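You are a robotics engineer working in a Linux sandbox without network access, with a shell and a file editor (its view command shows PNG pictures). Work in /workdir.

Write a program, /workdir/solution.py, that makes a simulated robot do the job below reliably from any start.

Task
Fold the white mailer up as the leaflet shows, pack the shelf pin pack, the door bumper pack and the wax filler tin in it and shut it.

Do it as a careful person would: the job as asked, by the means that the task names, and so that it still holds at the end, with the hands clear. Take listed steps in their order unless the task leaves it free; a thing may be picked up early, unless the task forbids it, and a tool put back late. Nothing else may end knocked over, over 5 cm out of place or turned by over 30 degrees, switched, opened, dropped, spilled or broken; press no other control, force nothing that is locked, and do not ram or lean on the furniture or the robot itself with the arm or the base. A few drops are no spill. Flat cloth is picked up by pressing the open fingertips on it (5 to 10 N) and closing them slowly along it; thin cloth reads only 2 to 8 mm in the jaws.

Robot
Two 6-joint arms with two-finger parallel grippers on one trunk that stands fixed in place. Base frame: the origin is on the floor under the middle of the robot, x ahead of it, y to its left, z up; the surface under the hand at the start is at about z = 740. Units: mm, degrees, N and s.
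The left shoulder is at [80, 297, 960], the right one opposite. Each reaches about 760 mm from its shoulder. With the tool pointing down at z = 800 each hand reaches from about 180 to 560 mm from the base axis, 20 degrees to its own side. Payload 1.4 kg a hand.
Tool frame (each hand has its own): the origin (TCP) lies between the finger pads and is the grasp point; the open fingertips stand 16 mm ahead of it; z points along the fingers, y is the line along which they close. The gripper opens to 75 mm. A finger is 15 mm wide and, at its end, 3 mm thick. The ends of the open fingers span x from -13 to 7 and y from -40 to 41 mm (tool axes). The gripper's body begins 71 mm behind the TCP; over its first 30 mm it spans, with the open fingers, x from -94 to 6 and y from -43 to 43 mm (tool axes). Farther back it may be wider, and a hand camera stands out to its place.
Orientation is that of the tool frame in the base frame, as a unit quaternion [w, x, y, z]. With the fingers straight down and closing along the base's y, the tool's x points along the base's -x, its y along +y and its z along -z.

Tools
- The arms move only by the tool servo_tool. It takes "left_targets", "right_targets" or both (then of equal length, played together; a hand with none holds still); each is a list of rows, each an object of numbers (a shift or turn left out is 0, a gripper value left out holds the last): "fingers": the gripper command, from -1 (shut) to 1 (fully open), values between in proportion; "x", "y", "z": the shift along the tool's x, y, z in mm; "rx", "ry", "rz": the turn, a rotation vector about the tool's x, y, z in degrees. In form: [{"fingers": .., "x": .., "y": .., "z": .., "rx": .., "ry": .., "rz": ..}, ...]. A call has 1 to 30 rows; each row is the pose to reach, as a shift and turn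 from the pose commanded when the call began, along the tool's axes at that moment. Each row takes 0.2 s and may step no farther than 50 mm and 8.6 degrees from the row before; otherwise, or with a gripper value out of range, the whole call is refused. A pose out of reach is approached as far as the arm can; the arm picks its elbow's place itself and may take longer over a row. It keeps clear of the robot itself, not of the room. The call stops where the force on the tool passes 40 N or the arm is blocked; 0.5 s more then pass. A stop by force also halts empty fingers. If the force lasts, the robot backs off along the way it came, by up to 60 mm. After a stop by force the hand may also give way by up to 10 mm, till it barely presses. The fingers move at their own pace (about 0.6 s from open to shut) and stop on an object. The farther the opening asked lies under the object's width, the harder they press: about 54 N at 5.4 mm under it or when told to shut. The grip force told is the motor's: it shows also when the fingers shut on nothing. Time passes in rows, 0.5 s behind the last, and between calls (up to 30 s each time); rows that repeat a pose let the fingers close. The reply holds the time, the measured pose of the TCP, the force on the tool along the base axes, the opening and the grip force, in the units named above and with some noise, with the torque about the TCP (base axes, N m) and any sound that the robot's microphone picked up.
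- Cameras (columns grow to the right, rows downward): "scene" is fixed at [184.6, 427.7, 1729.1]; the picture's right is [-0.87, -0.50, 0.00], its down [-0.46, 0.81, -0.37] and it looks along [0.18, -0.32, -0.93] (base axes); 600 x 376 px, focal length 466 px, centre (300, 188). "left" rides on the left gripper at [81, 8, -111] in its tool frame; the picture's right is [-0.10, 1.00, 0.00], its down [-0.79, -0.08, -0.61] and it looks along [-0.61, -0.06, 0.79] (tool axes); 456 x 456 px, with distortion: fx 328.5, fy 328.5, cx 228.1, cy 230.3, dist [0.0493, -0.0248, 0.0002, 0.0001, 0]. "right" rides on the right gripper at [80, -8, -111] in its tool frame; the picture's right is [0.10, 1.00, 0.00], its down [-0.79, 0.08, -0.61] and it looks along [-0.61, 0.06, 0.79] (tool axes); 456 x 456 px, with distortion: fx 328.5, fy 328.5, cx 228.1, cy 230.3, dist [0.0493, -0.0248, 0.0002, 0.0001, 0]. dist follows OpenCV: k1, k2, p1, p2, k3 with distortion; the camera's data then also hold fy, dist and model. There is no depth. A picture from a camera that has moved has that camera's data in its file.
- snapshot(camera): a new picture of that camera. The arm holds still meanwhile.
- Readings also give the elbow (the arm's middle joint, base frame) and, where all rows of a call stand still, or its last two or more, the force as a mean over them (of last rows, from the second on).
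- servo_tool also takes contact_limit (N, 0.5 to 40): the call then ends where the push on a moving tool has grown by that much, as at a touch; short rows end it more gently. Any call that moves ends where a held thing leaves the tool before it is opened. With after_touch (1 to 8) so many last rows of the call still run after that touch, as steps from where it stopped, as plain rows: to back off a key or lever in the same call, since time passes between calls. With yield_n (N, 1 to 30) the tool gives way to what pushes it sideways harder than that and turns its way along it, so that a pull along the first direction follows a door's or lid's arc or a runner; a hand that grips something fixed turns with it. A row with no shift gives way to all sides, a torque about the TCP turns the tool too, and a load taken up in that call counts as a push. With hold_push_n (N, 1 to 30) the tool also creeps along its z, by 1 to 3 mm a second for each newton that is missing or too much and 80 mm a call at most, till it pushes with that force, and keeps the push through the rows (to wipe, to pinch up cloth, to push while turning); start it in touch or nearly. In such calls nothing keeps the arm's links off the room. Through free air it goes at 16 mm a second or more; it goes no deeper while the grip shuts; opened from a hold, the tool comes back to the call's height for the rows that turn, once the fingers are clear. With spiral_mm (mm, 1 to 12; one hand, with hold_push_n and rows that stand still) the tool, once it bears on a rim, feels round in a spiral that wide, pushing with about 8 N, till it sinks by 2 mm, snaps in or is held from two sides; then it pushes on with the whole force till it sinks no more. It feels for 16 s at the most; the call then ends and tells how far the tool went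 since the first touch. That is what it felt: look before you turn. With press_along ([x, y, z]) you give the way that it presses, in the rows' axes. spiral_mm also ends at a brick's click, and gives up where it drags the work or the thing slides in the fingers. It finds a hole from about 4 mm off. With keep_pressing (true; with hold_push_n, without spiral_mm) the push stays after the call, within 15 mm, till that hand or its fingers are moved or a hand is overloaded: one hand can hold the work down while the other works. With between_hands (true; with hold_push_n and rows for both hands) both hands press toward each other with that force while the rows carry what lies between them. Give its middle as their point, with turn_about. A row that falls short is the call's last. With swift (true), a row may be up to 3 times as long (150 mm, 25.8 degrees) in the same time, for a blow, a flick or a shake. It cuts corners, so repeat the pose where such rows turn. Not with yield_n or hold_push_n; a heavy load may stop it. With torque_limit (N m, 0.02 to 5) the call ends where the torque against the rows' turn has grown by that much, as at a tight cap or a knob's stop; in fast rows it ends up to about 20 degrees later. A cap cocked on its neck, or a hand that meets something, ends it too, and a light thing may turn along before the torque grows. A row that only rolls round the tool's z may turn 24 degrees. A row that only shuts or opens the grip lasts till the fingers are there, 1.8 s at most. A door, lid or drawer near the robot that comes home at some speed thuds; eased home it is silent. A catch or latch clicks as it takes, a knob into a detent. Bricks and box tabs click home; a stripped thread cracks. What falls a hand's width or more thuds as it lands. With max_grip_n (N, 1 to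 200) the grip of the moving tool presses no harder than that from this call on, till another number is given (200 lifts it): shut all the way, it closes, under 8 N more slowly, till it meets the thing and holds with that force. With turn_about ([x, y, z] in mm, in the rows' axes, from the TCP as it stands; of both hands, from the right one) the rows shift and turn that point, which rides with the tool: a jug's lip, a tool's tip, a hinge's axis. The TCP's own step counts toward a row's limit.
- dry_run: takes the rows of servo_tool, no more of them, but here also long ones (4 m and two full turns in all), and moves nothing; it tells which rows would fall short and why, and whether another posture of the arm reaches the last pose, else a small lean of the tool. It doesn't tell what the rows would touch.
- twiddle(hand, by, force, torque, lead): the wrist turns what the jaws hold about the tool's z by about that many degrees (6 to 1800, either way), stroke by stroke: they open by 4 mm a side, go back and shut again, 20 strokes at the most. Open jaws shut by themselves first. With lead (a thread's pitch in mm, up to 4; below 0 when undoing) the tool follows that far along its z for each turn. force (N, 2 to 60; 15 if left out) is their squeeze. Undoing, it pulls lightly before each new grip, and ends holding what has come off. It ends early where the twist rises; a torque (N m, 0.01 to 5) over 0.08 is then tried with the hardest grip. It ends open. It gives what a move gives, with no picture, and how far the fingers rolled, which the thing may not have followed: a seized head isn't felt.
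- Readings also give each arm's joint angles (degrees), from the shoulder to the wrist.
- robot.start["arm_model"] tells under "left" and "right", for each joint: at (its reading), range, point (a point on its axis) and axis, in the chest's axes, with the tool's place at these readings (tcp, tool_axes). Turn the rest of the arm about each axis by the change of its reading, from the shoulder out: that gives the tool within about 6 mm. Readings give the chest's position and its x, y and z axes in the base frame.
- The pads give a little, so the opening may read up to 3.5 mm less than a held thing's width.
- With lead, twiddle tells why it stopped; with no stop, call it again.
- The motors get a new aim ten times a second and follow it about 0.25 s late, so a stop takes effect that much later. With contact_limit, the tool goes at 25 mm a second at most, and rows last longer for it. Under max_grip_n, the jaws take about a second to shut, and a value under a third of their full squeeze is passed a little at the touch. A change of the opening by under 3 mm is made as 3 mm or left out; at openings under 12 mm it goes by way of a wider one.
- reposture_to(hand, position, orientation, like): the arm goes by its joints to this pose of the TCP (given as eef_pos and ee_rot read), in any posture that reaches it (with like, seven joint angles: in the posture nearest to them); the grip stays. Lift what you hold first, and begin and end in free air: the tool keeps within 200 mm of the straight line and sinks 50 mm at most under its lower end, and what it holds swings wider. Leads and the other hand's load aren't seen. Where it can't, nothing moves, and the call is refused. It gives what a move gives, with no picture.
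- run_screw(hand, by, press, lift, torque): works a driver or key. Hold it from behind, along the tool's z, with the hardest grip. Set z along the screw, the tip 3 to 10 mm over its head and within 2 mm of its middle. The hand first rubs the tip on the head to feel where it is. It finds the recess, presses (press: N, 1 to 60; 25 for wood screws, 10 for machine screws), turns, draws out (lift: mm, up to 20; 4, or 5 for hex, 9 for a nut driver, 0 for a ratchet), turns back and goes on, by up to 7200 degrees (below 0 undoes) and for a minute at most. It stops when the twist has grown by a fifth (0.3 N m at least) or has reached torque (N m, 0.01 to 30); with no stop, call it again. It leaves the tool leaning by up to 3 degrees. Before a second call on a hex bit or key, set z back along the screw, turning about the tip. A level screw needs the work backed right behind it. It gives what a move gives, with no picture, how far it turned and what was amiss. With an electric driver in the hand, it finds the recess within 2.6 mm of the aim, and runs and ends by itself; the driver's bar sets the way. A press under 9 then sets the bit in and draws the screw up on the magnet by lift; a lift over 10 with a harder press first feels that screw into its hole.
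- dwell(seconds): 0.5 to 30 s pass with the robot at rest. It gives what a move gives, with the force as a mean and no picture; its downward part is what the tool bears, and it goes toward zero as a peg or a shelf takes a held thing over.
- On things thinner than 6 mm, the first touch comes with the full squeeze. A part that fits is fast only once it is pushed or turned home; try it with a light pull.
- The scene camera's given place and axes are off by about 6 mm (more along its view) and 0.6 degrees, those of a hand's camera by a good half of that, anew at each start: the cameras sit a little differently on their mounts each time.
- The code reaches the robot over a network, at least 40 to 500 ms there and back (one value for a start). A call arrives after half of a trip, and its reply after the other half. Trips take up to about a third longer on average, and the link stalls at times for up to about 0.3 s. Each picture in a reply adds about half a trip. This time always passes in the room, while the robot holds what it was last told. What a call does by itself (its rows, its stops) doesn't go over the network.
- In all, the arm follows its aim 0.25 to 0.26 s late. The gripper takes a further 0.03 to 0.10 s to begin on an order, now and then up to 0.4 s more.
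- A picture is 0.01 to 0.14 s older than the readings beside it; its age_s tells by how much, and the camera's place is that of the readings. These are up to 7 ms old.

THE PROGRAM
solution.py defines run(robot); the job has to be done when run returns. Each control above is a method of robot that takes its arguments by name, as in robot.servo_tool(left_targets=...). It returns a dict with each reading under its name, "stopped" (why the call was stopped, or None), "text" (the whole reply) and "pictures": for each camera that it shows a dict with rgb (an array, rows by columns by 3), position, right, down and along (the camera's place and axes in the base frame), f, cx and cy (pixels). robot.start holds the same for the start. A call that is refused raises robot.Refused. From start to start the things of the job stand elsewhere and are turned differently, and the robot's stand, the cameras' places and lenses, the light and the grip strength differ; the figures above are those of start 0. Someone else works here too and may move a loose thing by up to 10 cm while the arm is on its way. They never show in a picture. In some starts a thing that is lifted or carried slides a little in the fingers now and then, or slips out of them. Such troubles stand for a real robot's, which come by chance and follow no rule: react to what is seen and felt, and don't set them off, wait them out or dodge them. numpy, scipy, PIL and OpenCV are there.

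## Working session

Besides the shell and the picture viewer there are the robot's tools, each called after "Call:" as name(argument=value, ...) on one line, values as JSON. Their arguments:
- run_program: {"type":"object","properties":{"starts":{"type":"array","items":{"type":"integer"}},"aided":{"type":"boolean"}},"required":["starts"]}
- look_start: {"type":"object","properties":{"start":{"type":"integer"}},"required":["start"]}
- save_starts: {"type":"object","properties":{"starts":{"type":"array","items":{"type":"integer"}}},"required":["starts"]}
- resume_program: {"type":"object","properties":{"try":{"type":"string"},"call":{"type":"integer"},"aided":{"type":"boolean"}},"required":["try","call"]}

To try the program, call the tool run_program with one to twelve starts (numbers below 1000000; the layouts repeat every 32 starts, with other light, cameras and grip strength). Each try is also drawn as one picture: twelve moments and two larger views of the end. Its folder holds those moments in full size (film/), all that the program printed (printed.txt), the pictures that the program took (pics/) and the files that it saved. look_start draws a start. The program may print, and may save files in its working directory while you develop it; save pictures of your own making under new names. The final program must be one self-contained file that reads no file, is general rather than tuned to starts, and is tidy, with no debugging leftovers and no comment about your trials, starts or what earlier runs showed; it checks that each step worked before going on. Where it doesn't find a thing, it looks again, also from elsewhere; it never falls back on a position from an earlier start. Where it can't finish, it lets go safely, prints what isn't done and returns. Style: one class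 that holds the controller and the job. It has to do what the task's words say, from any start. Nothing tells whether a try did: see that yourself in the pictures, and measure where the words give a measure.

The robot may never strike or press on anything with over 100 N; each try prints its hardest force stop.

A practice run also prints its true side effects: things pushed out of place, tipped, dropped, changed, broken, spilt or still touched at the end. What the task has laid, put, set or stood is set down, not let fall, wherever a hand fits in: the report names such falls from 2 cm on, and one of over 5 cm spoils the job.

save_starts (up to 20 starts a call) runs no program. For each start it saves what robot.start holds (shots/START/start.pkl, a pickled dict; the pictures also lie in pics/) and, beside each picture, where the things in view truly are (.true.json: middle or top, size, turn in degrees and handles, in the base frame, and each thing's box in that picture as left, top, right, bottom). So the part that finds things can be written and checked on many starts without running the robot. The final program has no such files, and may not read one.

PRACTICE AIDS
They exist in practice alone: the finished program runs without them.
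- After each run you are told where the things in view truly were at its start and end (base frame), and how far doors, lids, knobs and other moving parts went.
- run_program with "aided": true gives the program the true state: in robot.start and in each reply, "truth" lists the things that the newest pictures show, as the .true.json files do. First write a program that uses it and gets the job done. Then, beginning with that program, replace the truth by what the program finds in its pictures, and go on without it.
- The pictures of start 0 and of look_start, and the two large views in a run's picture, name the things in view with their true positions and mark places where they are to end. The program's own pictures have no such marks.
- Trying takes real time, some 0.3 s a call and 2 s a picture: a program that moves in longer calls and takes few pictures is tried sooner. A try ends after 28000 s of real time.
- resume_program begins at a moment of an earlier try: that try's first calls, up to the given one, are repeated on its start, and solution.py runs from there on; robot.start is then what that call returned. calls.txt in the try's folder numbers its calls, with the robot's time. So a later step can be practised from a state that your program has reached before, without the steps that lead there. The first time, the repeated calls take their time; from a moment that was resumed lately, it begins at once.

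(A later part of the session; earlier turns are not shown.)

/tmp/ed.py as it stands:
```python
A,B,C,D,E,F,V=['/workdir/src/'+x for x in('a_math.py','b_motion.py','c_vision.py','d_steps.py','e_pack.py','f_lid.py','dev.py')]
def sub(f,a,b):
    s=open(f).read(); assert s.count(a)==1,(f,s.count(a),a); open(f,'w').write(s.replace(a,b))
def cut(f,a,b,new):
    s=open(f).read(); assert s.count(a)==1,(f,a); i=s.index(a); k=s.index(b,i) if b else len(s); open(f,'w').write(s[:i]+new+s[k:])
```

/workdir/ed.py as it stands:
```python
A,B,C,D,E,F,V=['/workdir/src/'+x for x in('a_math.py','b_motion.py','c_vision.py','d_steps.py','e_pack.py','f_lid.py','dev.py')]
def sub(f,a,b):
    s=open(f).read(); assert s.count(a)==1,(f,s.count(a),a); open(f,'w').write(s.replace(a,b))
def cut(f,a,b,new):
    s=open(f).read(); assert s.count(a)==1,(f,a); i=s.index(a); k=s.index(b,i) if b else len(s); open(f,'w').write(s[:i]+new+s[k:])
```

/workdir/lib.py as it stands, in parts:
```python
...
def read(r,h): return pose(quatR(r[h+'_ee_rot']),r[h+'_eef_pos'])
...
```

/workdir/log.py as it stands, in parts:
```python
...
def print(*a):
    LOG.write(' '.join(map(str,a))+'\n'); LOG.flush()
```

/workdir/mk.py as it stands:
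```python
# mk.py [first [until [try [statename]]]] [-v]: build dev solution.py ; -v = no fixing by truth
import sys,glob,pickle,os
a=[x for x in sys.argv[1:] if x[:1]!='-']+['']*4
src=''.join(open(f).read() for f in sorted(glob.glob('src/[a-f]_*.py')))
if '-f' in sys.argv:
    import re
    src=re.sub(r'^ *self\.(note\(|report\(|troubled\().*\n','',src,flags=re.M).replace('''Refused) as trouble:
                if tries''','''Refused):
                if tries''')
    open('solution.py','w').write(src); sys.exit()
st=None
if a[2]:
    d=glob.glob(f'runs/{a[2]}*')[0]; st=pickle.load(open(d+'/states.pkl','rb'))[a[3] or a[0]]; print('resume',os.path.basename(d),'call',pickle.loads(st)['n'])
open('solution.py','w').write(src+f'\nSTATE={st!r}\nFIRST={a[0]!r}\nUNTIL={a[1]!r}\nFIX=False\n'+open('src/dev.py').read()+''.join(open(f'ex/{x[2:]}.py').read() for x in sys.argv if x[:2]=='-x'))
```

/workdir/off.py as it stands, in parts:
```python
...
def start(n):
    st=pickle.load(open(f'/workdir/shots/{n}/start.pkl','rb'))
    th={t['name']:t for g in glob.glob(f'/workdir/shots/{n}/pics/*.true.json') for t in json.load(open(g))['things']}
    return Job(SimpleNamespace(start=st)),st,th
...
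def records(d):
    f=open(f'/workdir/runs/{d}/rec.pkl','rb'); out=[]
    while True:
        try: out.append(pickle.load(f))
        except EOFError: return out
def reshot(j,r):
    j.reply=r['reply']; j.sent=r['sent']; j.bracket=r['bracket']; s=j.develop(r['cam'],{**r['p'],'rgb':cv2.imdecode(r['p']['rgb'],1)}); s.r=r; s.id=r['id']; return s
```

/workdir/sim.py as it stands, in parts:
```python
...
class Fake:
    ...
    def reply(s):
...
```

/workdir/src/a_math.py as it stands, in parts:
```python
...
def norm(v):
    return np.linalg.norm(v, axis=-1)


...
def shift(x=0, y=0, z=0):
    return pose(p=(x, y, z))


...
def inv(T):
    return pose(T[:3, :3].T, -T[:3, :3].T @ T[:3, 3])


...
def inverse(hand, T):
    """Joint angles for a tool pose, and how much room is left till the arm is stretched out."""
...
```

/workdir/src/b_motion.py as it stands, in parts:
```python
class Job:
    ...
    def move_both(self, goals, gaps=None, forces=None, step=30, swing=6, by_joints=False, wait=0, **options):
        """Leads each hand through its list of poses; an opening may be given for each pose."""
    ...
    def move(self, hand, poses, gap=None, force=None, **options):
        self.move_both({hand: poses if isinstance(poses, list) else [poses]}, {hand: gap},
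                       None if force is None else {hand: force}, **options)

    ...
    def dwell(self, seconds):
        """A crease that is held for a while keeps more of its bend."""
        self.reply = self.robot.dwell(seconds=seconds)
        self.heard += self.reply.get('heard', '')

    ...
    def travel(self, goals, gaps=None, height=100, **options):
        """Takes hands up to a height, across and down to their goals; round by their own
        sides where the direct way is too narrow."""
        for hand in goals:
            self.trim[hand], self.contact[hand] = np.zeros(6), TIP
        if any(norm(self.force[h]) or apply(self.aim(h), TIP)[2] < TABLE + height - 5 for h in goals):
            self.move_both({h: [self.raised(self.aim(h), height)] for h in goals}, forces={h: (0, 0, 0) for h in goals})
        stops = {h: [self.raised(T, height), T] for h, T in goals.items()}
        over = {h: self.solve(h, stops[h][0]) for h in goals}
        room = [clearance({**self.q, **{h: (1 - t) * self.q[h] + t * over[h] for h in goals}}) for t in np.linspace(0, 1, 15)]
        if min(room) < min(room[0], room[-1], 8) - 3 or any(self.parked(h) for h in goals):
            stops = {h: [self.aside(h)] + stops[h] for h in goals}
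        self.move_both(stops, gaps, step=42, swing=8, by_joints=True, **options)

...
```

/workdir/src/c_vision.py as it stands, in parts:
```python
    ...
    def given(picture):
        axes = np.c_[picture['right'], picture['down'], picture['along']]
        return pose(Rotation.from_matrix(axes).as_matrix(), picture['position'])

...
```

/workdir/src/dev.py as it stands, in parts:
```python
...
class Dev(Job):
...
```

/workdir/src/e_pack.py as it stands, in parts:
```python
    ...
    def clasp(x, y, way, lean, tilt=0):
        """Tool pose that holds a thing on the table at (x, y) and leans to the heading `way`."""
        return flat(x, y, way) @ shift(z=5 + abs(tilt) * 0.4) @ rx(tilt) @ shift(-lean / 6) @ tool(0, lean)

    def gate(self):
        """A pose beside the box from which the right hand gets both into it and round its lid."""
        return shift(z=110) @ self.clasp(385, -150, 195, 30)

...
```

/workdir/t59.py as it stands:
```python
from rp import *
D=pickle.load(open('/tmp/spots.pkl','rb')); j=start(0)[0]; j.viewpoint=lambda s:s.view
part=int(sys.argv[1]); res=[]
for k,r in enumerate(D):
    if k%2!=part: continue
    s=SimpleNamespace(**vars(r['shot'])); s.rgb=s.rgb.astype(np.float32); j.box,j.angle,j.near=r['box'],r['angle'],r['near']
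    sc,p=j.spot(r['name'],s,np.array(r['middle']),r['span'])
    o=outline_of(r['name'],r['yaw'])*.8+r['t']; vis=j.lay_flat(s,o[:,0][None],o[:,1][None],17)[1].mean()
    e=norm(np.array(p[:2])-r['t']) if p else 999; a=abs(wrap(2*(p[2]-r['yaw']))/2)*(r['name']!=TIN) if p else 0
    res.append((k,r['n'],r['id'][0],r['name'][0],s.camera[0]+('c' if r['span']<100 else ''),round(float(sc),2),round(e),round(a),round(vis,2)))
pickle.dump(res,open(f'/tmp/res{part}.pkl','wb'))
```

```bash
cd /workdir; cat rs.py; cat t58.py | head -30; cat spots.sh; cat /tmp/t71.out | cut -c1-130 | grep -v "SLLLLLLLRRRRRRR True"
```

```text
# replay sightings: rs.py RUN [start:call,...]  (lists bad ones; draws the given ones)
from rp import *
run=sys.argv[1]; dr=[tuple(map(int,a.split(':'))) for a in sys.argv[2:]]; ims=[]; E=[]
for d in sorted(glob.glob(f'runs/{run}*')):
    n=int(d.split('start')[1])
    if dr and n not in [a for a,b in dr]: continue
    j,S,T,G=load(d[5:]); o=[]; good=[]; drawn=set()
    for r in G[:26]:
        c=r['ids'][-1][0]
        if (dr and (n,c) not in dr) or not r['truth']: continue
        shots=setup(j,S,r); t=np.array(r['truth']['centre'][:2])+(0 if r['bias'] is None else r['bias'][:2])
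        F=[j.spot(r['name'],s,np.array(r['middle']),r['span']) for s in shots]; sc,p=max(F,key=lambda f:f[0])
        e=norm(np.array(p[:2])-t) if p else 999
        if sc<.28 or e>12: o.append(f"{c}{r['name'][:1]}:{sc:.2f}"+(f"@{p[0]:.0f},{p[1]:.0f}" if e>12 and sc>.2 else ''))
        else: good.append(sc); E.append((e,abs(wrap(2*(p[2]-r['truth']['yaw']))/2)*(r['name']!=TIN)))
        if dr and c not in drawn: drawn.add(c); ims+=[draw(j,s,1,f'{n} {s.id}') for s in shots]
    print(n,f'good {len(good)} min {min(good+[9]):.2f}',*o[:14])
if ims: sheet(ims,4,scale=.7)
print(np.percentile(E,[50,90,100],0).T)
# accuracy of spot() on all recorded sightings (cached shots)
from rp import *
import re,os
if not os.path.exists('/tmp/spots.pkl'):
  out=[]
  for run in ('054','055','056'):
    for d in sorted(glob.glob(f'runs/{run}*')):
        try: j,S,T,G=load(d[5:])
        except Exception as e: continue
        n=d.split('start')[1]; m=re.search(r'edge (\d+)',open(d+'/log.txt').read())
        if not m: continue
        for r in [r for r in G if r['truth'] and r['span']!=40][:22]:
            shots=setup(j,S,r); t=np.array(r['truth']['centre'][:2])+(0 if r['bias'] is None else r['bias'][:2])
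            if r['truth']['tilt']>5 or r['truth']['centre'][2]>752: continue
            for s in shots:
                v=j.viewpoint(s); uv,dep=pixels(s,v,np.array([*t,TABLE+17]))
                x=SimpleNamespace(**{k:getattr(s,k) for k in('camera','f','centre','size','free')},rgb=s.rgb.round().astype(np.uint8),view=v)
                out.append(dict(n=n,id=s.id,name=r['name'],span=r['span'],middle=r['middle'],t=t,yaw=r['truth']['yaw'],shot=x,box=j.box,angle=dict(j.angle),near=int(m[1])))
  pickle.dump(out,open('/tmp/spots.pkl','wb')); print(len(out))
python3 mk.py; OMP_NUM_THREADS=1 python3 t59.py 0 & OMP_NUM_THREADS=1 python3 t59.py 1; wait; python3 t60.py
_start64 SLLLLLLRRRRRRR True L [-0.8 -0.1  0.6 -0.8 -1.7 -0.7] R [-0.5  0.8  0.1  3.4 -3.8  1. ] odd 2.1 6s
```

```bash
cd /workdir; python3 rs.py 063 196:61 196:69 196:75 196:83 196:64 196:86 196:117 196:72
```

```text
196 good 2 min 0.61 61d:0.61@700,-7 64d:0.24@648,-29 69d:0.62@659,-15 75d:0.65@707,-18 83d:0.67@681,-8 86d:0.44@642,-9
[[2.8 3.1 3.2]
 [0.5 0.9 1. ]]
```

View /workdir/v/a.png

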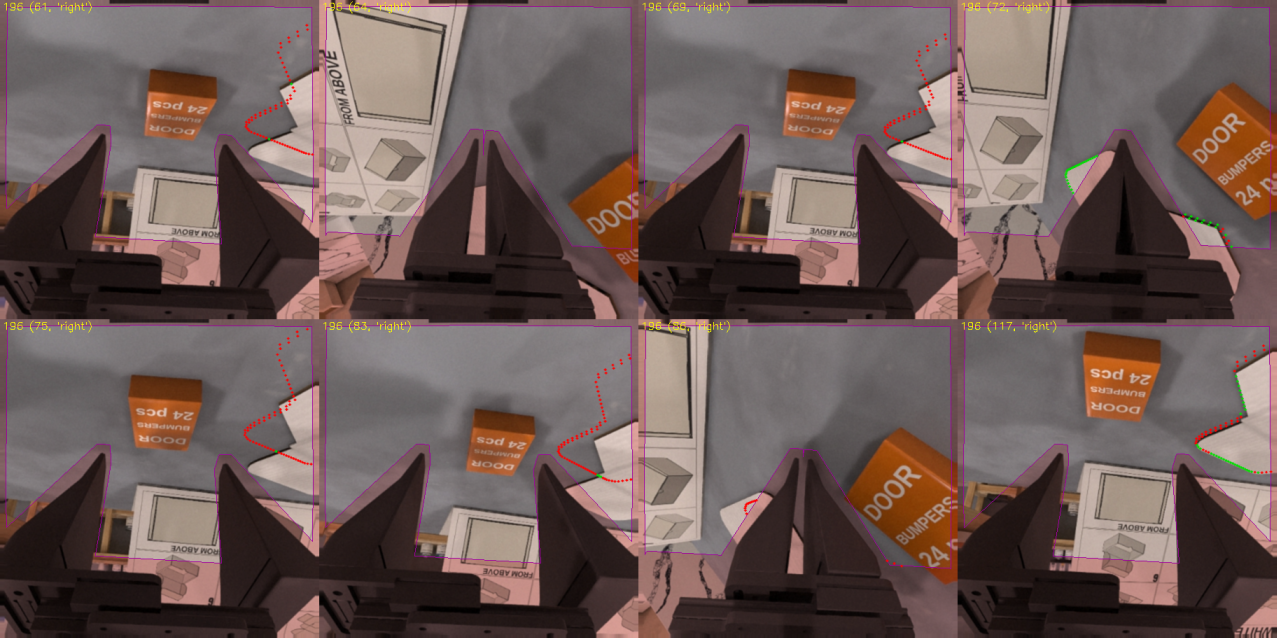

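```bash
cd /workdir; cat > t72.py <<'E'
from off import *
rec=records('063_start196'); j,_,_=start(0)
for r in rec:
    if r['kind']=='shot' and r['cam']=='right' and r['id'][0] in (42,61,64,69,75,83,86,117,127):
        s=reshot(j,r); T=j.read(R); G=s.given@inv(j.bracket[R])
        print(r['id'],'t',r['reply']['time_s'],'age',r['p'].get('age_s'),'read',T[:3,3],'sent',r['sent'][R][:3,3],'given',G[:3,3],'q',inverse(R,T)[0],'room %.0f'%inverse(R,T)[1],np.array(r['reply']['right_joint angles']))
E
python3 t72.py; sed -n 58,66p runs/063_start196/calls.txt | cut -c1-200
```

```text
(42, 'right') t 71.6 age 0.04 read [498.   -6.9 825.1] sent [498.4  -4.1 820.1] given [497.9  -7.1 825. ] q [ 30.6  53.   63.6  45.   68.7 -50.4] room 24 [ 30.6  52.9   0.   63.7  44.9  68.6 -50.4]
(61, 'right') t 98.4 age 0.029 read [629.5 -21.2 822. ] sent [627.9 -18.7 819.7] given [629.1 -21.6 821.3] q [ 27.7  70.2  36.3  36.2 101.9  22.7] room 5 [ 27.7  70.1   0.   36.4  36.1 101.9  22.7]
(64, 'right') t 105.4 age 0.033 read [705.5  11.4 791.3] sent [706.3  17.  792. ] given [706.8  11.7 792.9] q [ 29.8  80.5  40.    3.5  92.5 -79. ] room 7 [ 29.8  80.4   0.   40.1   3.5  92.4 -79.1]
(69, 'right') t 113.3 age 0.035 read [628.4 -21.8 821.1] sent [627.9 -18.7 819.7] given [627.  -22.6 817.9] q [ 27.8  69.8  37.1  35.8 102.2  22.6] room 5 [ 27.8  69.9   0.   36.9  36.  102.1  22.6]
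(75, 'right') t 127.6 age 0.03 read [632.7 -19.5 829.9] sent [629.8 -17.7 819.6] given [632.7 -19.4 829.8] q [ 27.6  70.2  34.9  36.7 101.6  22.4] room 4 [ 27.7  70.2   0.   34.8  36.7 101.8  22.5]
(83, 'right') t 143.0 age 0.05 read [621.6 -35.2 833.3] sent [616.4 -35.4 819.4] given [622.5 -35.1 832.2] q [25.7 70.  32.4 43.4 96.  17. ] room 3 [25.7 70.   0.  32.5 43.3 96.1 16.9]
(86, 'right') t 150.0 age 0.028 read [688.1  13.7 794.4] sent [685.3  16.8 788.7] given [687.1  11.8 790. ] q [ 30.5  80.7  32.6  18.9  91.9 -78.5] room 3 [ 30.5  80.6   0.   32.7  18.8  92.  -78.5]
(117, 'right') t 190.3 age 0.052 read [629.1 -23.  825.7] sent [630.7 -21.  822.2] given [629.8 -22.3 826.3] q [27.2 67.5 41.2 32.7 99.4 18.6] room 7 [27.2 67.5  0.  41.1 32.7 99.4 18.6]
(127, 'right') t 202.9 age 0.032 read [618.4 -33.  825.9] sent [616.3 -31.  820.2] given [619.2 -32.5 826.8] q [26.6 61.7 52.6 26.7 98.  16.5] room 15 [26.5 61.7  0.  52.5 26.8 98.  16.5]
58 94.3 s snapshot
59 94.5 s snapshot
60 98.4 s servo_tool
61 98.5 s snapshot
62 101.3 s servo_tool
63 105.4 s servo_tool
64 105.5 s snapshot
65 109.0 s servo_tool
66 109.0 s snapshot
```

```bash
cd /workdir; cat > t73.py <<'E'
import glob,re,numpy as np
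for f in sorted(glob.glob('runs/05[5-8]*/log.txt')+glob.glob('runs/063*/log.txt')):
    t=open(f).read(); bad=[]; n=0
    for m in re.finditer(r'\[(\d+)\] sight (\w+) +\[([^\]]*)\] e\[([^\]]*)\]',t):
        e=np.array(m[4].split(),float); n+=1
        if np.hypot(*e[:2])>14: bad.append(f'{m[1]}{m[2][0]}{e[:2].astype(int).tolist()}@{np.array(m[3].split(),float)[:2].astype(int).tolist()}'.replace(' ',''))
    c=[l.split() for l in open(f.replace('log.txt','calls.txt'))] if glob.glob(f.replace('log.txt','calls.txt')) else []
    d=[float(b[1])-float(a[1]) for a,b in zip(c,c[1:]) if len(b)>3 and b[3]=='snapshot' and a[3]=='servo_tool']
    if bad: print(f[5:-8],n,'trip %.2f'%np.median(d) if d else '',*bad[:6])
E
python3 t73.py
```

```text
055_start143 14 trip 0.20 409s[19,1]@[411,168]
055_start144 14 trip 0.40 414s[14,2]@[409,171] 466w[14,1]@[437,103]
056_start156 14 trip 0.30 414s[17,0]@[404,158]
056_start160 24 trip 0.10 445d[300,-345]@[553,-359] 474d[297,-343]@[550,-357]
056_start161 24 trip 0.40 44s[-16,-1]@[645,-105] 474s[-16,-3]@[645,-107] 479s[-16,-1]@[645,-105] 525d[-36,-222]@[492,-375] 527d[-38,-225]@[490,-378]
056_start164 20 trip 0.20 482s[15,-1]@[406,164]
056_start170 12 trip 0.20 493d[-1,14]@[366,105]
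056_start173 16 trip 0.30 439s[15,1]@[432,167]
056_start180 12 trip 0.10 464s[15,0]@[400,159]
056_start184 12 trip 0.50 451s[19,0]@[410,163]
058_start187 18 trip 0.10 403d[-14,3]@[509,-156] 446s[16,1]@[412,171]
063_start196 20 trip 0.10 61d[64,20]@[700,-7] 69d[23,12]@[659,-15] 75d[78,18]@[707,-18] 83d[52,28]@[681,-8] 86d[13,27]@[642,-9]
063_start200 16 trip 0.10 602s[16,3]@[407,168]
063_start203 12 trip 0.10 615s[15,1]@[406,165]
063_start205 17 trip 0.30 535s[17,0]@[428,160]
063_start207 29 trip 0.10 553d[63,15]@[634,-109] 555d[43,21]@[614,-103] 558d[39,43]@[610,-81] 561d[34,40]@[605,-84] 571d[22,7]@[595,-118] 573d[26,6]@[599,-119]
```

```bash
cd /workdir; cat > solution.py <<'E'
import numpy as np, cv2
def run(robot):
    for k in range(7):
        r=robot.snapshot(camera='right'); p=r['pictures']['right']; im=np.asarray(p['rgb']).astype(float)
        m=(im[...,0]>1.8*im[...,2]+20); m[230:]=0; y,x=np.nonzero(m)
        print(r['time_s'],p.get('age_s'),np.round(p['position'],1),r['right_eef_pos'],r['right_joint angles'],'object at',round(x.mean(),1),round(y.mean(),1),m.sum())
E
```

```text
(no output)
```

Call:
resume_program(try="063_start196", call=60)

```text
start 196: the program crashed; ended at 99 s after 1 calls; force stops 0; side effects: none; picture: runs/064_start196/film.png
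truly, at the start (base frame, mm): white mailer middle [451.0, 244.0, 741.0], turned -112.0 degrees; shelf pin pack middle [502.0, -16.0, 749.0], turned 177.0 degrees; white mailer inside top [454.0, 243.0, 743.0], turned -112.0 degrees; door bumper pack middle [634.0, -28.0, 748.0], turned -87.0 degrees; wax filler tin middle [381.0, -123.0, 749.0], turned 161.0 degrees; spin cap middle [370.0, -461.0, 755.0], turned 0.0 degrees; spin cap middle [370.0, -395.0, 755.0], turned 0.0 degrees; white mailer right front ear middle [321.0, 171.0, 741.0], turned to -0.0 degrees (shut 90.0, open 0.0); white mailer front wall middle [364.0, 280.0, 741.0], turned to 0.0 degrees (shut 90.0, open 0.0); white mailer right outer wall middle [403.0, 128.0, 741.0], turned to 0.0 degrees (shut 90.0, open 0.0); blue square tile middle [385.0, -300.0, 745.0], turned -90.0 degrees; white mailer right wall top middle [390.0, 95.0, 741.0], turned to 0.0 degrees (shut 90.0, open 0.0); white mailer left front ear middle [409.0, 388.0, 741.0], turned to -0.0 degrees (shut 90.0, open 0.0); white mailer right inner wall middle [376.0, 62.0, 741.0], turned to 0.0 degrees (shut 90.0, open 0.0); setting board middle [555.0, -495.0, 766.0], turned -90.0 degrees; yellow square tile middle [463.0, -300.0, 745.0], turned -90.0 degrees
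truly, at the end (base frame, mm): white mailer middle [451.0, 244.0, 741.0], turned -112.0 degrees; shelf pin pack middle [468.0, -74.0, 749.0], turned 120.0 degrees; white mailer inside top [454.0, 243.0, 743.0], turned -112.0 degrees; door bumper pack middle [634.0, -28.0, 748.0], turned -87.0 degrees; wax filler tin middle [381.0, -123.0, 749.0], turned 161.0 degrees; white mailer right lid wing middle [584.0, 75.0, 741.0], turned to 0.0 degrees (shut 90.0, open 0.0); white mailer right back ear middle [492.0, 101.0, 741.0], turned to 0.0 degrees (shut 90.0, open 0.0); black liner middle [500.0, -185.0, 747.0], turned 0.0 degrees; white mailer tuck flap middle [706.0, 141.0, 741.0], turned to -0.0 degrees (shut 90.0, open 0.0); white mailer lid middle [623.0, 174.0, 741.0], turned to -0.0 degrees (shut 90.0, open 0.0); black liner middle [500.0, -230.0, 747.0], turned 0.0 degrees; white mailer back wall middle [538.0, 209.0, 741.0], turned to -0.0 degrees (shut 90.0, open 0.0); white mailer right inner wall middle [376.0, 62.0, 741.0], turned to 0.0 degrees (shut 90.0, open 0.0); white mailer right wall top middle [390.0, 95.0, 741.0], turned to 0.0 degrees (shut 90.0, open 0.0); blue square tile middle [619.0, -300.0, 745.0], turned -90.0 degrees; white mailer right outer wall middle [403.0, 128.0, 741.0], turned to 0.0 degrees (shut 90.0, open 0.0)
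truly, parts that move: white mailer right front ear turns from 90 (shut) to 0 (open) degrees: -0 at the start, -0 to -0 on the way, -0 at the end; white mailer front wall turns from 90 (shut) to 0 (open) degrees: 0 at the start, 0 to 0 on the way, 0 at the end; white mailer right outer wall turns from 90 (shut) to 0 (open) degrees: 0 at the start, 0 to 0 on the way, 0 at the end; white mailer right wall top turns from 90 (shut) to 0 (open) degrees: 0 at the start, 0 to 0 on the way, 0 at the end; white mailer left front ear turns from 90 (shut) to 0 (open) degrees: -0 at the start, -0 to -0 on the way, -0 at the end; white mailer right inner wall turns from 90 (shut) to 0 (open) degrees: 0 at the start, 0 to 0 on the way, 0 at the end; white mailer left outer wall turns from 90 (shut) to 0 (open) degrees: 0 at the start, 0 to 0 on the way, 0 at the end; white mailer left wall top turns from 90 (shut) to 0 (open) degrees: 0 at the start, 0 to 0 on the way, 0 at the end
Traceback (most recent call last):
  File "solution.py", line 6, in run
    print(r['time_s'],p.get('age_s'),np.round(p['position'],1),r['right_eef_pos'],r['right_joint angles'],'object at',round(x.mean(),1),round(y.mean(),1),m.sum())
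          ~^^^^^^^^^^
KeyError: 'time_s'
```

```bash
cd /workdir; cat > solution.py <<'E'
import numpy as np, cv2
def run(robot):
    ps=[robot.snapshot(camera='right')['pictures']['right'] for k in range(8)]
    for p in ps:
        im=np.asarray(p['rgb']).astype(float)
        m=(im[...,0]>1.8*im[...,2]+20); m[230:]=0; y,x=np.nonzero(m)
        print(p.get('age_s'),np.round(p['position'],1),np.round(p['along'],3),'object at',round(x.mean(),1),round(y.mean(),1),m.sum())
E
```

```text
(no output)
```

Call:
resume_program(try="063_start196", call=60)

```text
start 196: the program ran to its end; ended at 100 s after 8 calls; force stops 0; side effects: none; picture: runs/065_start196/film.png
truly, at the start (base frame, mm): white mailer middle [451.0, 244.0, 741.0], turned -112.0 degrees; shelf pin pack middle [502.0, -16.0, 749.0], turned 177.0 degrees; white mailer inside top [454.0, 243.0, 743.0], turned -112.0 degrees; door bumper pack middle [634.0, -28.0, 748.0], turned -87.0 degrees; wax filler tin middle [381.0, -123.0, 749.0], turned 161.0 degrees; spin cap middle [370.0, -461.0, 755.0], turned 0.0 degrees; spin cap middle [370.0, -395.0, 755.0], turned 0.0 degrees; white mailer right front ear middle [321.0, 171.0, 741.0], turned to -0.0 degrees (shut 90.0, open 0.0); white mailer front wall middle [364.0, 280.0, 741.0], turned to 0.0 degrees (shut 90.0, open 0.0); white mailer right outer wall middle [403.0, 128.0, 741.0], turned to 0.0 degrees (shut 90.0, open 0.0); blue square tile middle [385.0, -300.0, 745.0], turned -90.0 degrees; white mailer right wall top middle [390.0, 95.0, 741.0], turned to 0.0 degrees (shut 90.0, open 0.0); white mailer left front ear middle [409.0, 388.0, 741.0], turned to -0.0 degrees (shut 90.0, open 0.0); white mailer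 right inner wall middle [376.0, 62.0, 741.0], turned to 0.0 degrees (shut 90.0, open 0.0); setting board middle [555.0, -495.0, 766.0], turned -90.0 degrees; yellow square tile middle [463.0, -300.0, 745.0], turned -90.0 degrees
truly, at the end (base frame, mm): white mailer middle [451.0, 244.0, 741.0], turned -112.0 degrees; shelf pin pack middle [468.0, -74.0, 749.0], turned 120.0 degrees; white mailer inside top [454.0, 243.0, 743.0], turned -112.0 degrees; door bumper pack middle [634.0, -28.0, 748.0], turned -87.0 degrees; wax filler tin middle [381.0, -123.0, 749.0], turned 161.0 degrees; white mailer right lid wing middle [584.0, 75.0, 741.0], turned to 0.0 degrees (shut 90.0, open 0.0); white mailer tuck flap middle [706.0, 141.0, 741.0], turned to -0.0 degrees (shut 90.0, open 0.0); white mailer right back ear middle [492.0, 101.0, 741.0], turned to 0.0 degrees (shut 90.0, open 0.0); black liner middle [500.0, -185.0, 747.0], turned 0.0 degrees; white mailer lid middle [623.0, 174.0, 741.0], turned to -0.0 degrees (shut 90.0, open 0.0); black liner middle [500.0, -230.0, 747.0], turned 0.0 degrees; white mailer back wall middle [538.0, 209.0, 741.0], turned to -0.0 degrees (shut 90.0, open 0.0); white mailer right inner wall middle [376.0, 62.0, 741.0], turned to 0.0 degrees (shut 90.0, open 0.0); blue square tile middle [619.0, -300.0, 745.0], turned -90.0 degrees; white mailer right wall top middle [390.0, 95.0, 741.0], turned to 0.0 degrees (shut 90.0, open 0.0); white mailer right outer wall middle [403.0, 128.0, 741.0], turned to 0.0 degrees (shut 90.0, open 0.0)
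truly, parts that move: white mailer right front ear turns from 90 (shut) to 0 (open) degrees: -0 at the start, -0 to -0 on the way, -0 at the end; white mailer front wall turns from 90 (shut) to 0 (open) degrees: 0 at the start, 0 to 0 on the way, 0 at the end; white mailer right outer wall turns from 90 (shut) to 0 (open) degrees: 0 at the start, 0 to 0 on the way, 0 at the end; white mailer right wall top turns from 90 (shut) to 0 (open) degrees: 0 at the start, 0 to 0 on the way, 0 at the end; white mailer left front ear turns from 90 (shut) to 0 (open) degrees: -0 at the start, -0 to -0 on the way, -0 at the end; white mailer right inner wall turns from 90 (shut) to 0 (open) degrees: 0 at the start, 0 to 0 on the way, 0 at the end; white mailer right lid wing turns from 90 (shut) to 0 (open) degrees: 0 at the start, 0 to 0 on the way, 0 at the end; white mailer right back ear turns from 90 (shut) to 0 (open) degrees: 0 at the start, 0 to 0 on the way, 0 at the end
0.052 [497.4 -38.9 857.7] [ 0.964  0.122 -0.234] object at 256.3 145.9 6992
0.045 [497.7 -38.7 858.2] [ 0.965  0.122 -0.232] object at 253.9 131.0 7591
0.029 [497.8 -38.7 858.5] [ 0.965  0.122 -0.232] object at 251.4 113.9 8283
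0.036 [497.9 -38.6 858.7] [ 0.965  0.122 -0.232] object at 249.6 100.9 8782
0.053 [499.1 -38.  860.3] [ 0.966  0.123 -0.225] object at 248.2 90.4 9191
0.026 [499.1 -38.  860.3] [ 0.966  0.123 -0.225] object at 248.1 89.8 9209
0.033 [499.1 -38.  860.3] [ 0.966  0.123 -0.225] object at 248.1 89.8 9217
0.026 [499.1 -37.9 860.3] [ 0.966  0.123 -0.225] object at 248.0 89.8 9225
```

```bash
cd /workdir; cat mk.py; cat > ex/stale.py <<'E'
def step_clear(s):
    for x,y,way,lean in ((633,-26,184,36),(560,-26,190,30),(480,-26,200,24)):
      for wait in (0,2):
        s.move(R,s.gate(),gap=75,by_joints=True,step=42,swing=8); s.dwell(1)
        T=shift(z=55)@s.clasp(x,y,way,lean); t0=s.reply['time_s']
        s.travel({R:T},{R:75},height=55,wait=wait); q0=np.array(s.reply['right_joint angles']); t1=s.reply['time_s']
        ps=[s.robot.snapshot(camera='right')['pictures']['right'] for k in range(7)]
        s.dwell(0.5)
        g=[cv2.cvtColor(np.asarray(p['rgb']),cv2.COLOR_RGB2GRAY)[:170] for p in ps]
        fl=[np.percentile(norm(cv2.calcOpticalFlowFarneback(a,g[-1],None,.5,4,41,5,7,1.5,0))[cv2.Laplacian(cv2.GaussianBlur(a,(0,0),2),cv2.CV_32F)**2>1],70) for a in g[:-1]]
        print(x,wait,'%.1fs'%(t1-t0),'flow',np.array(fl),'given',np.array([norm(np.subtract(p['position'],ps[-1]['position'])) for p in ps[:-1]]),'dq',np.array(s.reply['right_joint angles'])-q0,'%.1fs'%(s.reply['time_s']-t1))
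Dev.step_clear=step_clear
E
python3 mk.py clear turn 063_start196 -xstale
```

```text
# mk.py [first [until [try [statename]]]] [-v]: build dev solution.py ; -v = no fixing by truth
import sys,glob,pickle,os
a=[x for x in sys.argv[1:] if x[:1]!='-']+['']*4
src=''.join(open(f).read() for f in sorted(glob.glob('src/[a-f]_*.py')))
if '-f' in sys.argv:
    import re
    src=re.sub(r'^ *self\.(note\(|report\(|troubled\().*\n','',src,flags=re.M).replace('''Refused) as trouble:
                if tries''','''Refused):
                if tries''')
    open('solution.py','w').write(src); sys.exit()
st=None
if a[2]:
    d=glob.glob(f'runs/{a[2]}*')[0]; st=pickle.load(open(d+'/states.pkl','rb'))[a[3] or a[0]]; print('resume',os.path.basename(d),'call',pickle.loads(st)['n'])
open('solution.py','w').write(src+f'\nSTATE={st!r}\nFIRST={a[0]!r}\nUNTIL={a[1]!r}\nFIX=False\n'+open('src/dev.py').read()+''.join(open(f'ex/{x[2:]}.py').read() for x in sys.argv if x[:2]=='-x'))
resume 063_start196 call 40
```

Call:
resume_program(try="063_start196", call=40)

```text
start 196: the program ran to its end; ended at 117 s after 68 calls; force stops 0; side effects: none; picture: runs/066_start196/film.png
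truly, at the start (base frame, mm): white mailer middle [451.0, 244.0, 741.0], turned -112.0 degrees; shelf pin pack middle [502.0, -16.0, 749.0], turned 177.0 degrees; white mailer inside top [454.0, 243.0, 743.0], turned -112.0 degrees; door bumper pack middle [634.0, -28.0, 748.0], turned -87.0 degrees; wax filler tin middle [381.0, -123.0, 749.0], turned 161.0 degrees; spin cap middle [370.0, -461.0, 755.0], turned 0.0 degrees; spin cap middle [370.0, -395.0, 755.0], turned 0.0 degrees; white mailer right front ear middle [321.0, 171.0, 741.0], turned to -0.0 degrees (shut 90.0, open 0.0); white mailer front wall middle [364.0, 280.0, 741.0], turned to 0.0 degrees (shut 90.0, open 0.0); white mailer right outer wall middle [403.0, 128.0, 741.0], turned to 0.0 degrees (shut 90.0, open 0.0); blue square tile middle [385.0, -300.0, 745.0], turned -90.0 degrees; white mailer right wall top middle [390.0, 95.0, 741.0], turned to 0.0 degrees (shut 90.0, open 0.0); white mailer left front ear middle [409.0, 388.0, 741.0], turned to -0.0 degrees (shut 90.0, open 0.0); white mailer right inner wall middle [376.0, 62.0, 741.0], turned to 0.0 degrees (shut 90.0, open 0.0); setting board middle [555.0, -495.0, 766.0], turned -90.0 degrees; yellow square tile middle [463.0, -300.0, 745.0], turned -90.0 degrees
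truly, at the end (base frame, mm): white mailer middle [451.0, 244.0, 741.0], turned -112.0 degrees; shelf pin pack middle [502.0, -16.0, 749.0], turned 177.0 degrees; white mailer inside top [454.0, 243.0, 743.0], turned -112.0 degrees; door bumper pack middle [634.0, -28.0, 748.0], turned -87.0 degrees; wax filler tin middle [381.0, -123.0, 749.0], turned 161.0 degrees; white mailer right back ear middle [492.0, 101.0, 741.0], turned to 0.0 degrees (shut 90.0, open 0.0); white mailer right inner wall middle [376.0, 62.0, 741.0], turned to 0.0 degrees (shut 90.0, open 0.0); white mailer right lid wing middle [584.0, 75.0, 741.0], turned to 0.0 degrees (shut 90.0, open 0.0); white mailer right wall top middle [390.0, 95.0, 741.0], turned to 0.0 degrees (shut 90.0, open 0.0); black liner middle [500.0, -185.0, 747.0], turned 0.0 degrees; white mailer right outer wall middle [403.0, 128.0, 741.0], turned to 0.0 degrees (shut 90.0, open 0.0); black liner middle [500.0, -230.0, 747.0], turned 0.0 degrees; white mailer back wall middle [538.0, 209.0, 741.0], turned to -0.0 degrees (shut 90.0, open 0.0); white mailer lid middle [623.0, 174.0, 741.0], turned to -0.0 degrees (shut 90.0, open 0.0); white mailer right front ear middle [321.0, 171.0, 741.0], turned to -0.0 degrees (shut 90.0, open 0.0); yellow square tile middle [463.0, -300.0, 745.0], turned -90.0 degrees
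truly, parts that move: white mailer right front ear turns from 90 (shut) to 0 (open) degrees: -0 at the start, -0 to -0 on the way, -0 at the end; white mailer front wall turns from 90 (shut) to 0 (open) degrees: 0 at the start, 0 to 0 on the way, 0 at the end; white mailer right outer wall turns from 90 (shut) to 0 (open) degrees: 0 at the start, 0 to 0 on the way, 0 at the end; white mailer right wall top turns from 90 (shut) to 0 (open) degrees: 0 at the start, 0 to 0 on the way, 0 at the end; white mailer left front ear turns from 90 (shut) to 0 (open) degrees: -0 at the start, -0 to -0 on the way, -0 at the end; white mailer right inner wall turns from 90 (shut) to 0 (open) degrees: 0 at the start, 0 to 0 on the way, 0 at the end; white mailer left outer wall turns from 90 (shut) to 0 (open) degrees: 0 at the start, 0 to 0 on the way, 0 at the end; white mailer left wall top turns from 90 (shut) to 0 (open) degrees: 0 at the start, 0 to 0 on the way, 0 at the end
```

```bash
cd /workdir; cat runs/066*/log.txt; grep -v "SLLLLLLLRRRRRRR True" /tmp/t71.out | cut -c1-130; wc -l /tmp/t71.out
```

```text
== clear [42] t=66
633 0 2.9s flow [ 7.  18.2 21.5  9.9  0.5  0. ] given [2.8 2.5 2.7 2.5 0.  0. ] dq [ 0.   0.1  0.  -0.7  0.1  0.   0. ] 2.1s
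633 2 3.0s flow [0.3 0.3 0.2 0.2 0.1 0.1] given [0.1 0.  0.  0.  0.  0. ] dq [ 0.   0.   0.  -0.1  0.   0.   0. ] 2.1s
560 0 2.0s flow [0.2 0.1 0.1 0.1 0.1 0. ] given [0.2 0.2 0.1 0.1 0.  0. ] dq [0. 0. 0. 0. 0. 0. 0.] 2.1s
560 2 2.4s flow [0.2 0.2 0.1 0.1 0.1 0. ] given [0.1 0.1 0.1 0.1 0.1 0. ] dq [0. 0. 0. 0. 0. 0. 0.] 2.1s
480 0 1.8s flow [0.1 0.1 0.1 0.1 0.1 0. ] given [0. 0. 0. 0. 0. 0.] dq [ 0.   0.1  0.  -0.1  0.   0.   0. ] 2.1s
480 2 2.2s flow [0.1 0.1 0.1 0.1 0.1 0. ] given [0.1 0.  0.  0.  0.  0. ] dq [0. 0. 0. 0. 0. 0. 0.] 2.1s
== turn [108] t=117
_start64 SLLLLLLRRRRRRR True L [-0.8 -0.1  0.6 -0.8 -1.7 -0.7] R [-0.5  0.8  0.1  3.4 -3.8  1. ] odd 2.1 6s
_start65 SLLLLLLRRRR True L [-0.3  0.4  0.4  1.6 -1.5  0.1] R [ 0.5  0.5  0.2 -2.4  0.8 -1.5] odd 1.5 5s
_start66 SLLLLLLRRRRRRR True L [-0.2  0.3  0.6  2.1 -2.3  6.6] R [-0.   0.5  0.5 -1.6  0.5  0.5] odd 2.0 6s
_start74 SLLLLLLRRRRRRR True L [ 0.4  0.   0.3 -2.9  0.2 -2.4] R [ 0.4  0.6  0.6 -0.6  0.5 -2.1] odd 2.1 5s
_start84 SLLLLLLRRRRRRR True L [-0.1 -0.   0.8 -1.9  0.  -0.1] R [ 0.2  0.3 -0.1 -0.4 -0.1 -0.8] odd 1.4 5s
_start88 SLLLLLRRrRRRR True L [-0.1  0.   0.7 -1.5  0.5 -2.2] R [ 0.1  0.6  0.9  2.3 -1.6  0.7] odd 1.8 7s
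_start93 SLLLLLLRRRRRRR True L [-0.4  0.3 -0.1  0.5 -0.8  1.3] R [-0.4  0.4  0.3  1.6 -1.9  3.2] odd 1.9 6s
start101 SLLLLLLRRRRRRR True L [-0.   0.3  0.3 -3.3  2.6 -0.4] R [ 0.8  1.3  0.   5.7  1.3 -0. ] odd 2.2 6s
start102 SLLLLLRRRRRR True L [0.  0.4 0.7 2.5 1.8 1.8] R [ 0.3  0.8  0.2  2.8 -0.6  2.4] odd 1.4 4s
start107 SLLLLLLRRRRRRR True L [ 0.5 -0.4  1.   4.   2.3 -4. ] R [ 0.3  0.5  0.5  3.7 -0.4 -1. ] odd 1.6 5s
start113 SLLLLLLRRRRRRR True L [ 0.3  0.5  0.1 -0.5  1.4  0.3] R [ 0.4  0.8  0.  -0.7 -0.3 -2.3] odd 2.0 5s
start117 SLLLLLLRRRRRRR True L [ 0.2  0.4  0.5  1.8  0.2 -3.1] R [ 0.   0.5 -0.1 -0.8 -0.6  2.4] odd 1.8 6s
start118 SLLLLLLRRRRRRR True L [-0.1  0.3  0.4 -3.8 -0.6 -0.1] R [ 0.8  0.9  0.2 -1.8  1.8  0.2] odd 2.5 6s
start123 SLLLLLLRRRRRR True L [ 0.2  0.5  0.9  2.5  0.6 -0.1] R [ 0.3  0.5  0.5 -1.1  1.6 -0.8] odd 1.8 7s
start125 SLLLLLLRRRRRRR True L [-0.2  0.4 -0.2  0.6 -1.   1.3] R [-0.6  0.6  0.2  1.5 -1.7  3.2] odd 1.9 5s
_start99 SLLLLLRRRRRRR True L [ 0.6  0.1  0.8  2.   2.6 -6. ] R [ 0.3  0.5 -0.2 -3.2  0.   1.1] odd 1.5 5s
start140 SLLLLLLRRRRRR True L [ 0.3  0.6  0.4  0.3  0.  -0.3] R [ 0.   0.7  0.1 -0.5  0.1 -1.5] odd 1.5 5s
start143 SLLLLLLRRRRRRR True L [-0.1  0.2  0.4 -0.2  0.3  0.3] R [ 0.3  0.7  0.2 -1.2 -0.6  3.6] odd 2.2 5s
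start144 SLLLLLLRRRRRR True L [ 0.2  0.6  0.7 -1.3  1.3 -3.3] R [ 0.5  0.8  0.2 -3.   0.7  1.2] odd 1.6 5s
start151 SLLLLRRRRRRR True L [ 0.4  0.   0.7 -2.2  0.6 -1.3] R [0.2 0.2 0.  0.2 0.5 4.2] odd 1.7 5s
start155 SLLLLLRRRRRR True L [0.2 0.2 1.2 2.5 0.6 0.2] R [ 0.5  0.4  0.5 -0.9  1.6 -0.9] odd 1.8 6s
start156 SLLLLLLRRRRRRR True L [-0.1  0.1  0.2  2.4 -1.1 -0.9] R [-0.2  0.4  0.1  0.6 -0.4 -4.6] odd 1.6 6s
start157 SLLLLLLRRRRRRR True L [-0.4  0.3 -0.1  0.6 -0.8  1.8] R [-0.3  0.5  0.   1.7 -1.7  3.3] odd 2.3 5s
start158 SLLLLLLRRRRRRR True L [0.7 0.3 0.6 3.5 0.3 0.4] R [ 0.9  0.4  0.2  1.9  3.6 -1.9] odd 1.6 6s
start159 SLLLLLLRRRRRRR True L [ 0.  -0.1  1.  -2.6  0.8  0.7] R [-0.4  0.7  0.2 -0.7 -2.5 -0.2] odd 1.6 5s
start160 SLLLLLLLRRRrRRR True L [-0.3 -0.2  0.7 -0.9 -1.6 -0.9] R [-0.9  0.9  0.   3.4 -3.8  1.2] odd 1.8 7s
start184 SLLLLLLLRrRRRRR True L [ 0.   0.1  0.1 -1.   0.4 -2.1] R [ 0.2  0.6  0.7  2.5 -1.7  0.7] odd 1.9 6s
start192 SLLLLLLLRRRrRRR True L [-0.8 -0.2  0.8 -0.9 -1.7 -0.7] R [-0.3  0.9  0.1  3.5 -3.8  1.1] odd 1.9 9s
59 /tmp/t71.out
```

```bash
cd /workdir; python3 - <<'E'
from ed import *
sub(B,"self.move_both(stops, gaps, step=42, swing=8, by_joints=True, **options)","self.move_both(stops, gaps, step=42, swing=8, by_joints=True, wait=2, **options)")
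E
for n in 200 205 206 207 203; do echo "#$n"; sed -n '/== lid/,$p' runs/063_start$n/log.txt | grep -E "\] \(|closed in|released|down|pressed|TROUBLE|opened|look step_lid" | cut -c1-130; done
```

```text
#200
[732] (10, 54, np.float64(-19.984698577944087), 14) l [1 27 205] e[1 -1 1] F[0 3 2] g42.3/0 back:89 tuck:76
[733] (18, 140, 36) l [2 60 183] e[2 38 36] F[-4 -2 13] g26.1/1 back:88 lid:-8 tuck:105
  [733] TROUBLE a finger is caught on the edge of the lid @ lower_lid:1809 step_lid:1830
[781] (10, np.float64(67.35277165008448), np.float64(-13.091910295385693), 14) l [3 34 200] e[3 3 4] F[1 3 2] g47.0/0 back:91 lid:
[783] (18, 140, 36) l [4 31 156] e[4 7 8] F[-2 -3 4] g25.8/2 lid:9 tuck:136
[784] (36, 132, 36) l [4 11 141] e[4 13 8] F[0 2 3] g30.7/3 lid:22
[787] (62, 128, 36) l [4 -25 104] e[4 1 6] F[1 1 2] g31.9/3 B(366,22,-92,0) lid:55 tuck:130
[788] (74, 112, 36) l [2 -39 73] e[2 -4 -5] F[0 1 2] g40.3/2 lid:75 tuck:109
[790] closed in l [-4 -36 75] e[-4 -7 -9] F[0 -2 2] g40.3/2 B(372,26,-93,0) tuck:105
[791] released l [-6 -39 85] e[-6 2 -5] F[-1 -1 1] g58.3/0 lid:72 tuck:103
[792] down l [-6 -43 70] e[-6 1 -5] F[0 -1 4] g58.3/0 lid:87 tuck:93 front:89
[794] pressed l [-9 -43 63] e[-9 1 -12] F[-1 -1 13] g58.3/0 lid:91 tuck:89
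[799] look step_lid 0.80 lt=80(+5~0) li=100(-4~0) 
#205
[737] (10, np.float64(51.93117335383298), np.float64(-20.964659422255615), 14) l [1 32 210] e[1 2 6] F[1 3 2] g41.1/0 back:91 lid:
[739] (18, 140, 36) l [2 23 161] e[2 1 14] F[0 1 7] g26.6/2 lid:12 tuck:121
[740] (36, 132, 36) l [3 -1 142] e[3 2 10] F[0 2 5] g31.1/2 lid:29 tuck:124
[743] (62, 128, 36) l [2 -31 98] e[2 -5 0] F[2 1 2] g32.6/3 lid:61 tuck:122
[744] (74, 112, 36) l [-2 -45 71] e[-2 -9 -7] F[1 1 3] g42.9/1 B(390,36,-94,0) lid:77 tuck:100
[746] closed in l [-4 -39 75] e[-11 -16 -16] F[-1 -2 1] g42.5/0 B(392,37,-94,0)
[747] released l [-3 -47 85] e[-10 -11 -11] F[-1 -2 -1] g58.8/0
[748] down l [-1 -45 73] e[-9 -6 -7] F[0 -1 3] g58.8/0 lid:84 tuck:95
[750] pressed l [-4 -48 62] e[-11 -9 -18] F[0 1 10] g58.8/0 front:89 lid:91 tuck:89
[755] look step_lid 0.77 rt=80(+4~0) ri=100(-3~0)  B(390,39,-94,0)
#206
[736] (10, 54, np.float64(-19.984698577944087), 14) l [3 34 207] e[3 5 4] F[1 3 1] g42.2/0 lid:8 tuck:52
[738] (18, 140, 36) l [3 27 157] e[3 5 9] F[-1 -3 5] g26.3/1 lid:12 tuck:133
[739] (36, 132, 36) l [4 4 142] e[4 7 10] F[1 2 5] g29.6/2 lid:28
[742] (62, 128, 36) l [4 -27 102] e[4 -1 4] F[1 1 3] g32.6/3 B(361,13,-94,0) lid:57 tuck:129
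[743] (74, 112, 36) l [1 -38 74] e[1 -2 -4] F[1 2 3] g40.3/2 B(362,15,-94,0) lid:75 tuck:113
[745] closed in l [-1 -37 77] e[-1 -5 -8] F[0 -2 0] g40.3/1
[746] released l [-4 -42 85] e[-4 2 -4] F[-1 -2 1] g58.1/1 lid:72 tuck:102
[747] down l [-3 -47 69] e[-3 0 -6] F[0 1 3] g57.7/0 front:89 lid:88 tuck:91
[749] pressed l [-6 -49 63] e[-6 -1 -12] F[-1 -2 14] g57.7/0 lid:91 tuck:89
[754] look step_lid 0.84 lt=80(+4~0) li=100(-3~0)  B(360,18,-94,0)
#207
[737] (10, 54, np.float64(-19.984698577944087), 14) l [3 36 210] e[3 5 6] F[1 3 1] g42.2/0 lid:7 tuck:48
[739] (18, 140, 36) l [3 28 160] e[3 4 12] F[-1 -3 5] g26.2/1 lid:11 tuck:128
[740] (36, 132, 36) l [4 7 146] e[4 9 13] F[1 1 4] g30.0/2 lid:24 tuck:130
[743] (62, 128, 36) l [4 -26 105] e[4 -1 7] F[1 -1 4] g32.3/3 lid:56 tuck:127
[744] (74, 112, 36) l [1 -38 77] e[1 -2 -1] F[1 0 3] g40.3/2 B(377,37,-94,0) lid:74 tuck:109
[746] closed in l [-3 -37 77] e[-5 -6 -7] F[0 0 1] g40.3/1 B(378,39,-94,0) lid:76 tuck:106
[747] released l [-8 -43 83] e[-9 1 -5] F[-1 -2 1] g58.1/0 tuck:101
[748] down l [-7 -46 69] e[-9 1 -4] F[0 -1 4] g58.1/0 lid:88 tuck:92
[750] pressed l [-8 -48 62] e[-10 0 -11] F[-1 0 15] g58.1/0 lid:91 tuck:88
  [750] TROUBLE injected pressed @ note:2042 step_lid:1837
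[795] look step_lid 0.67 lid=71(-21~2) tuck=76(-12~20) lw=85(-4~0) 
[796] down l [-1 -54 65] e[-1 -3 -3] F[-2 0 3] g58.1/0
[798] pressed l [-3 -55 62] e[-3 -4 -6] F[-2 -2 19] g57.8/0
[801] look step_lid 0.78 lw=85(-4~0) 
#203
[745] (10, np.float64(51.54950633162377), np.float64(-21.142498560272188), 14) l [3 34 212] e[3 2 7] F[1 2 1] g41.0/0 lid:6 tuck:4
[746] (18, 140, 36) l [3 25 162] e[3 1 14] F[-1 -3 5] g25.9/4 lid:13 tuck:118
  [746] TROUBLE injected (18 @ note:2042 follow:1794 lower_lid:1805 step_lid:1830
[794] (10, np.float64(72.75613002320956), np.float64(-10.07893948322565), 14) l [2 31 199] e[2 0 5] F[0 3 1] g45.7/0 lid:5 tuck:72
[796] (18, 140, 36) l [2 27 159] e[2 4 11] F[-1 -3 4] g25.6/1 lid:11 tuck:129
[797] (36, 132, 36) l [3 3 144] e[3 5 11] F[0 2 3] g29.9/3 lid:26
[800] (62, 128, 36) l [3 -29 103] e[3 -3 5] F[0 1 4] g32.0/3 lid:57 tuck:125
[801] (74, 112, 36) l [-1 -41 72] e[-1 -6 -6] F[0 0 3] g40.0/1 lid:77 tuck:103
[803] closed in l [-4 -37 76] e[-8 -10 -12] F[-1 -1 -1] g42.8/0 B(371,20,-95,0) lid:75 tuck:101
[804] released l [-6 -46 84] e[-11 -7 -8] F[-1 -2 0] g58.7/0
[805] down l [-3 -46 73] e[-8 -4 -5] F[0 0 3] g58.7/0 lid:84 tuck:95
[807] pressed l [-7 -51 61] e[-12 -8 -16] F[1 -1 11] g58.7/0 lid:91 tuck:89
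[812] look step_lid 0.78 rt=80(-4~0) ri=100(+4~0)  B(369,22,-95,0)
```

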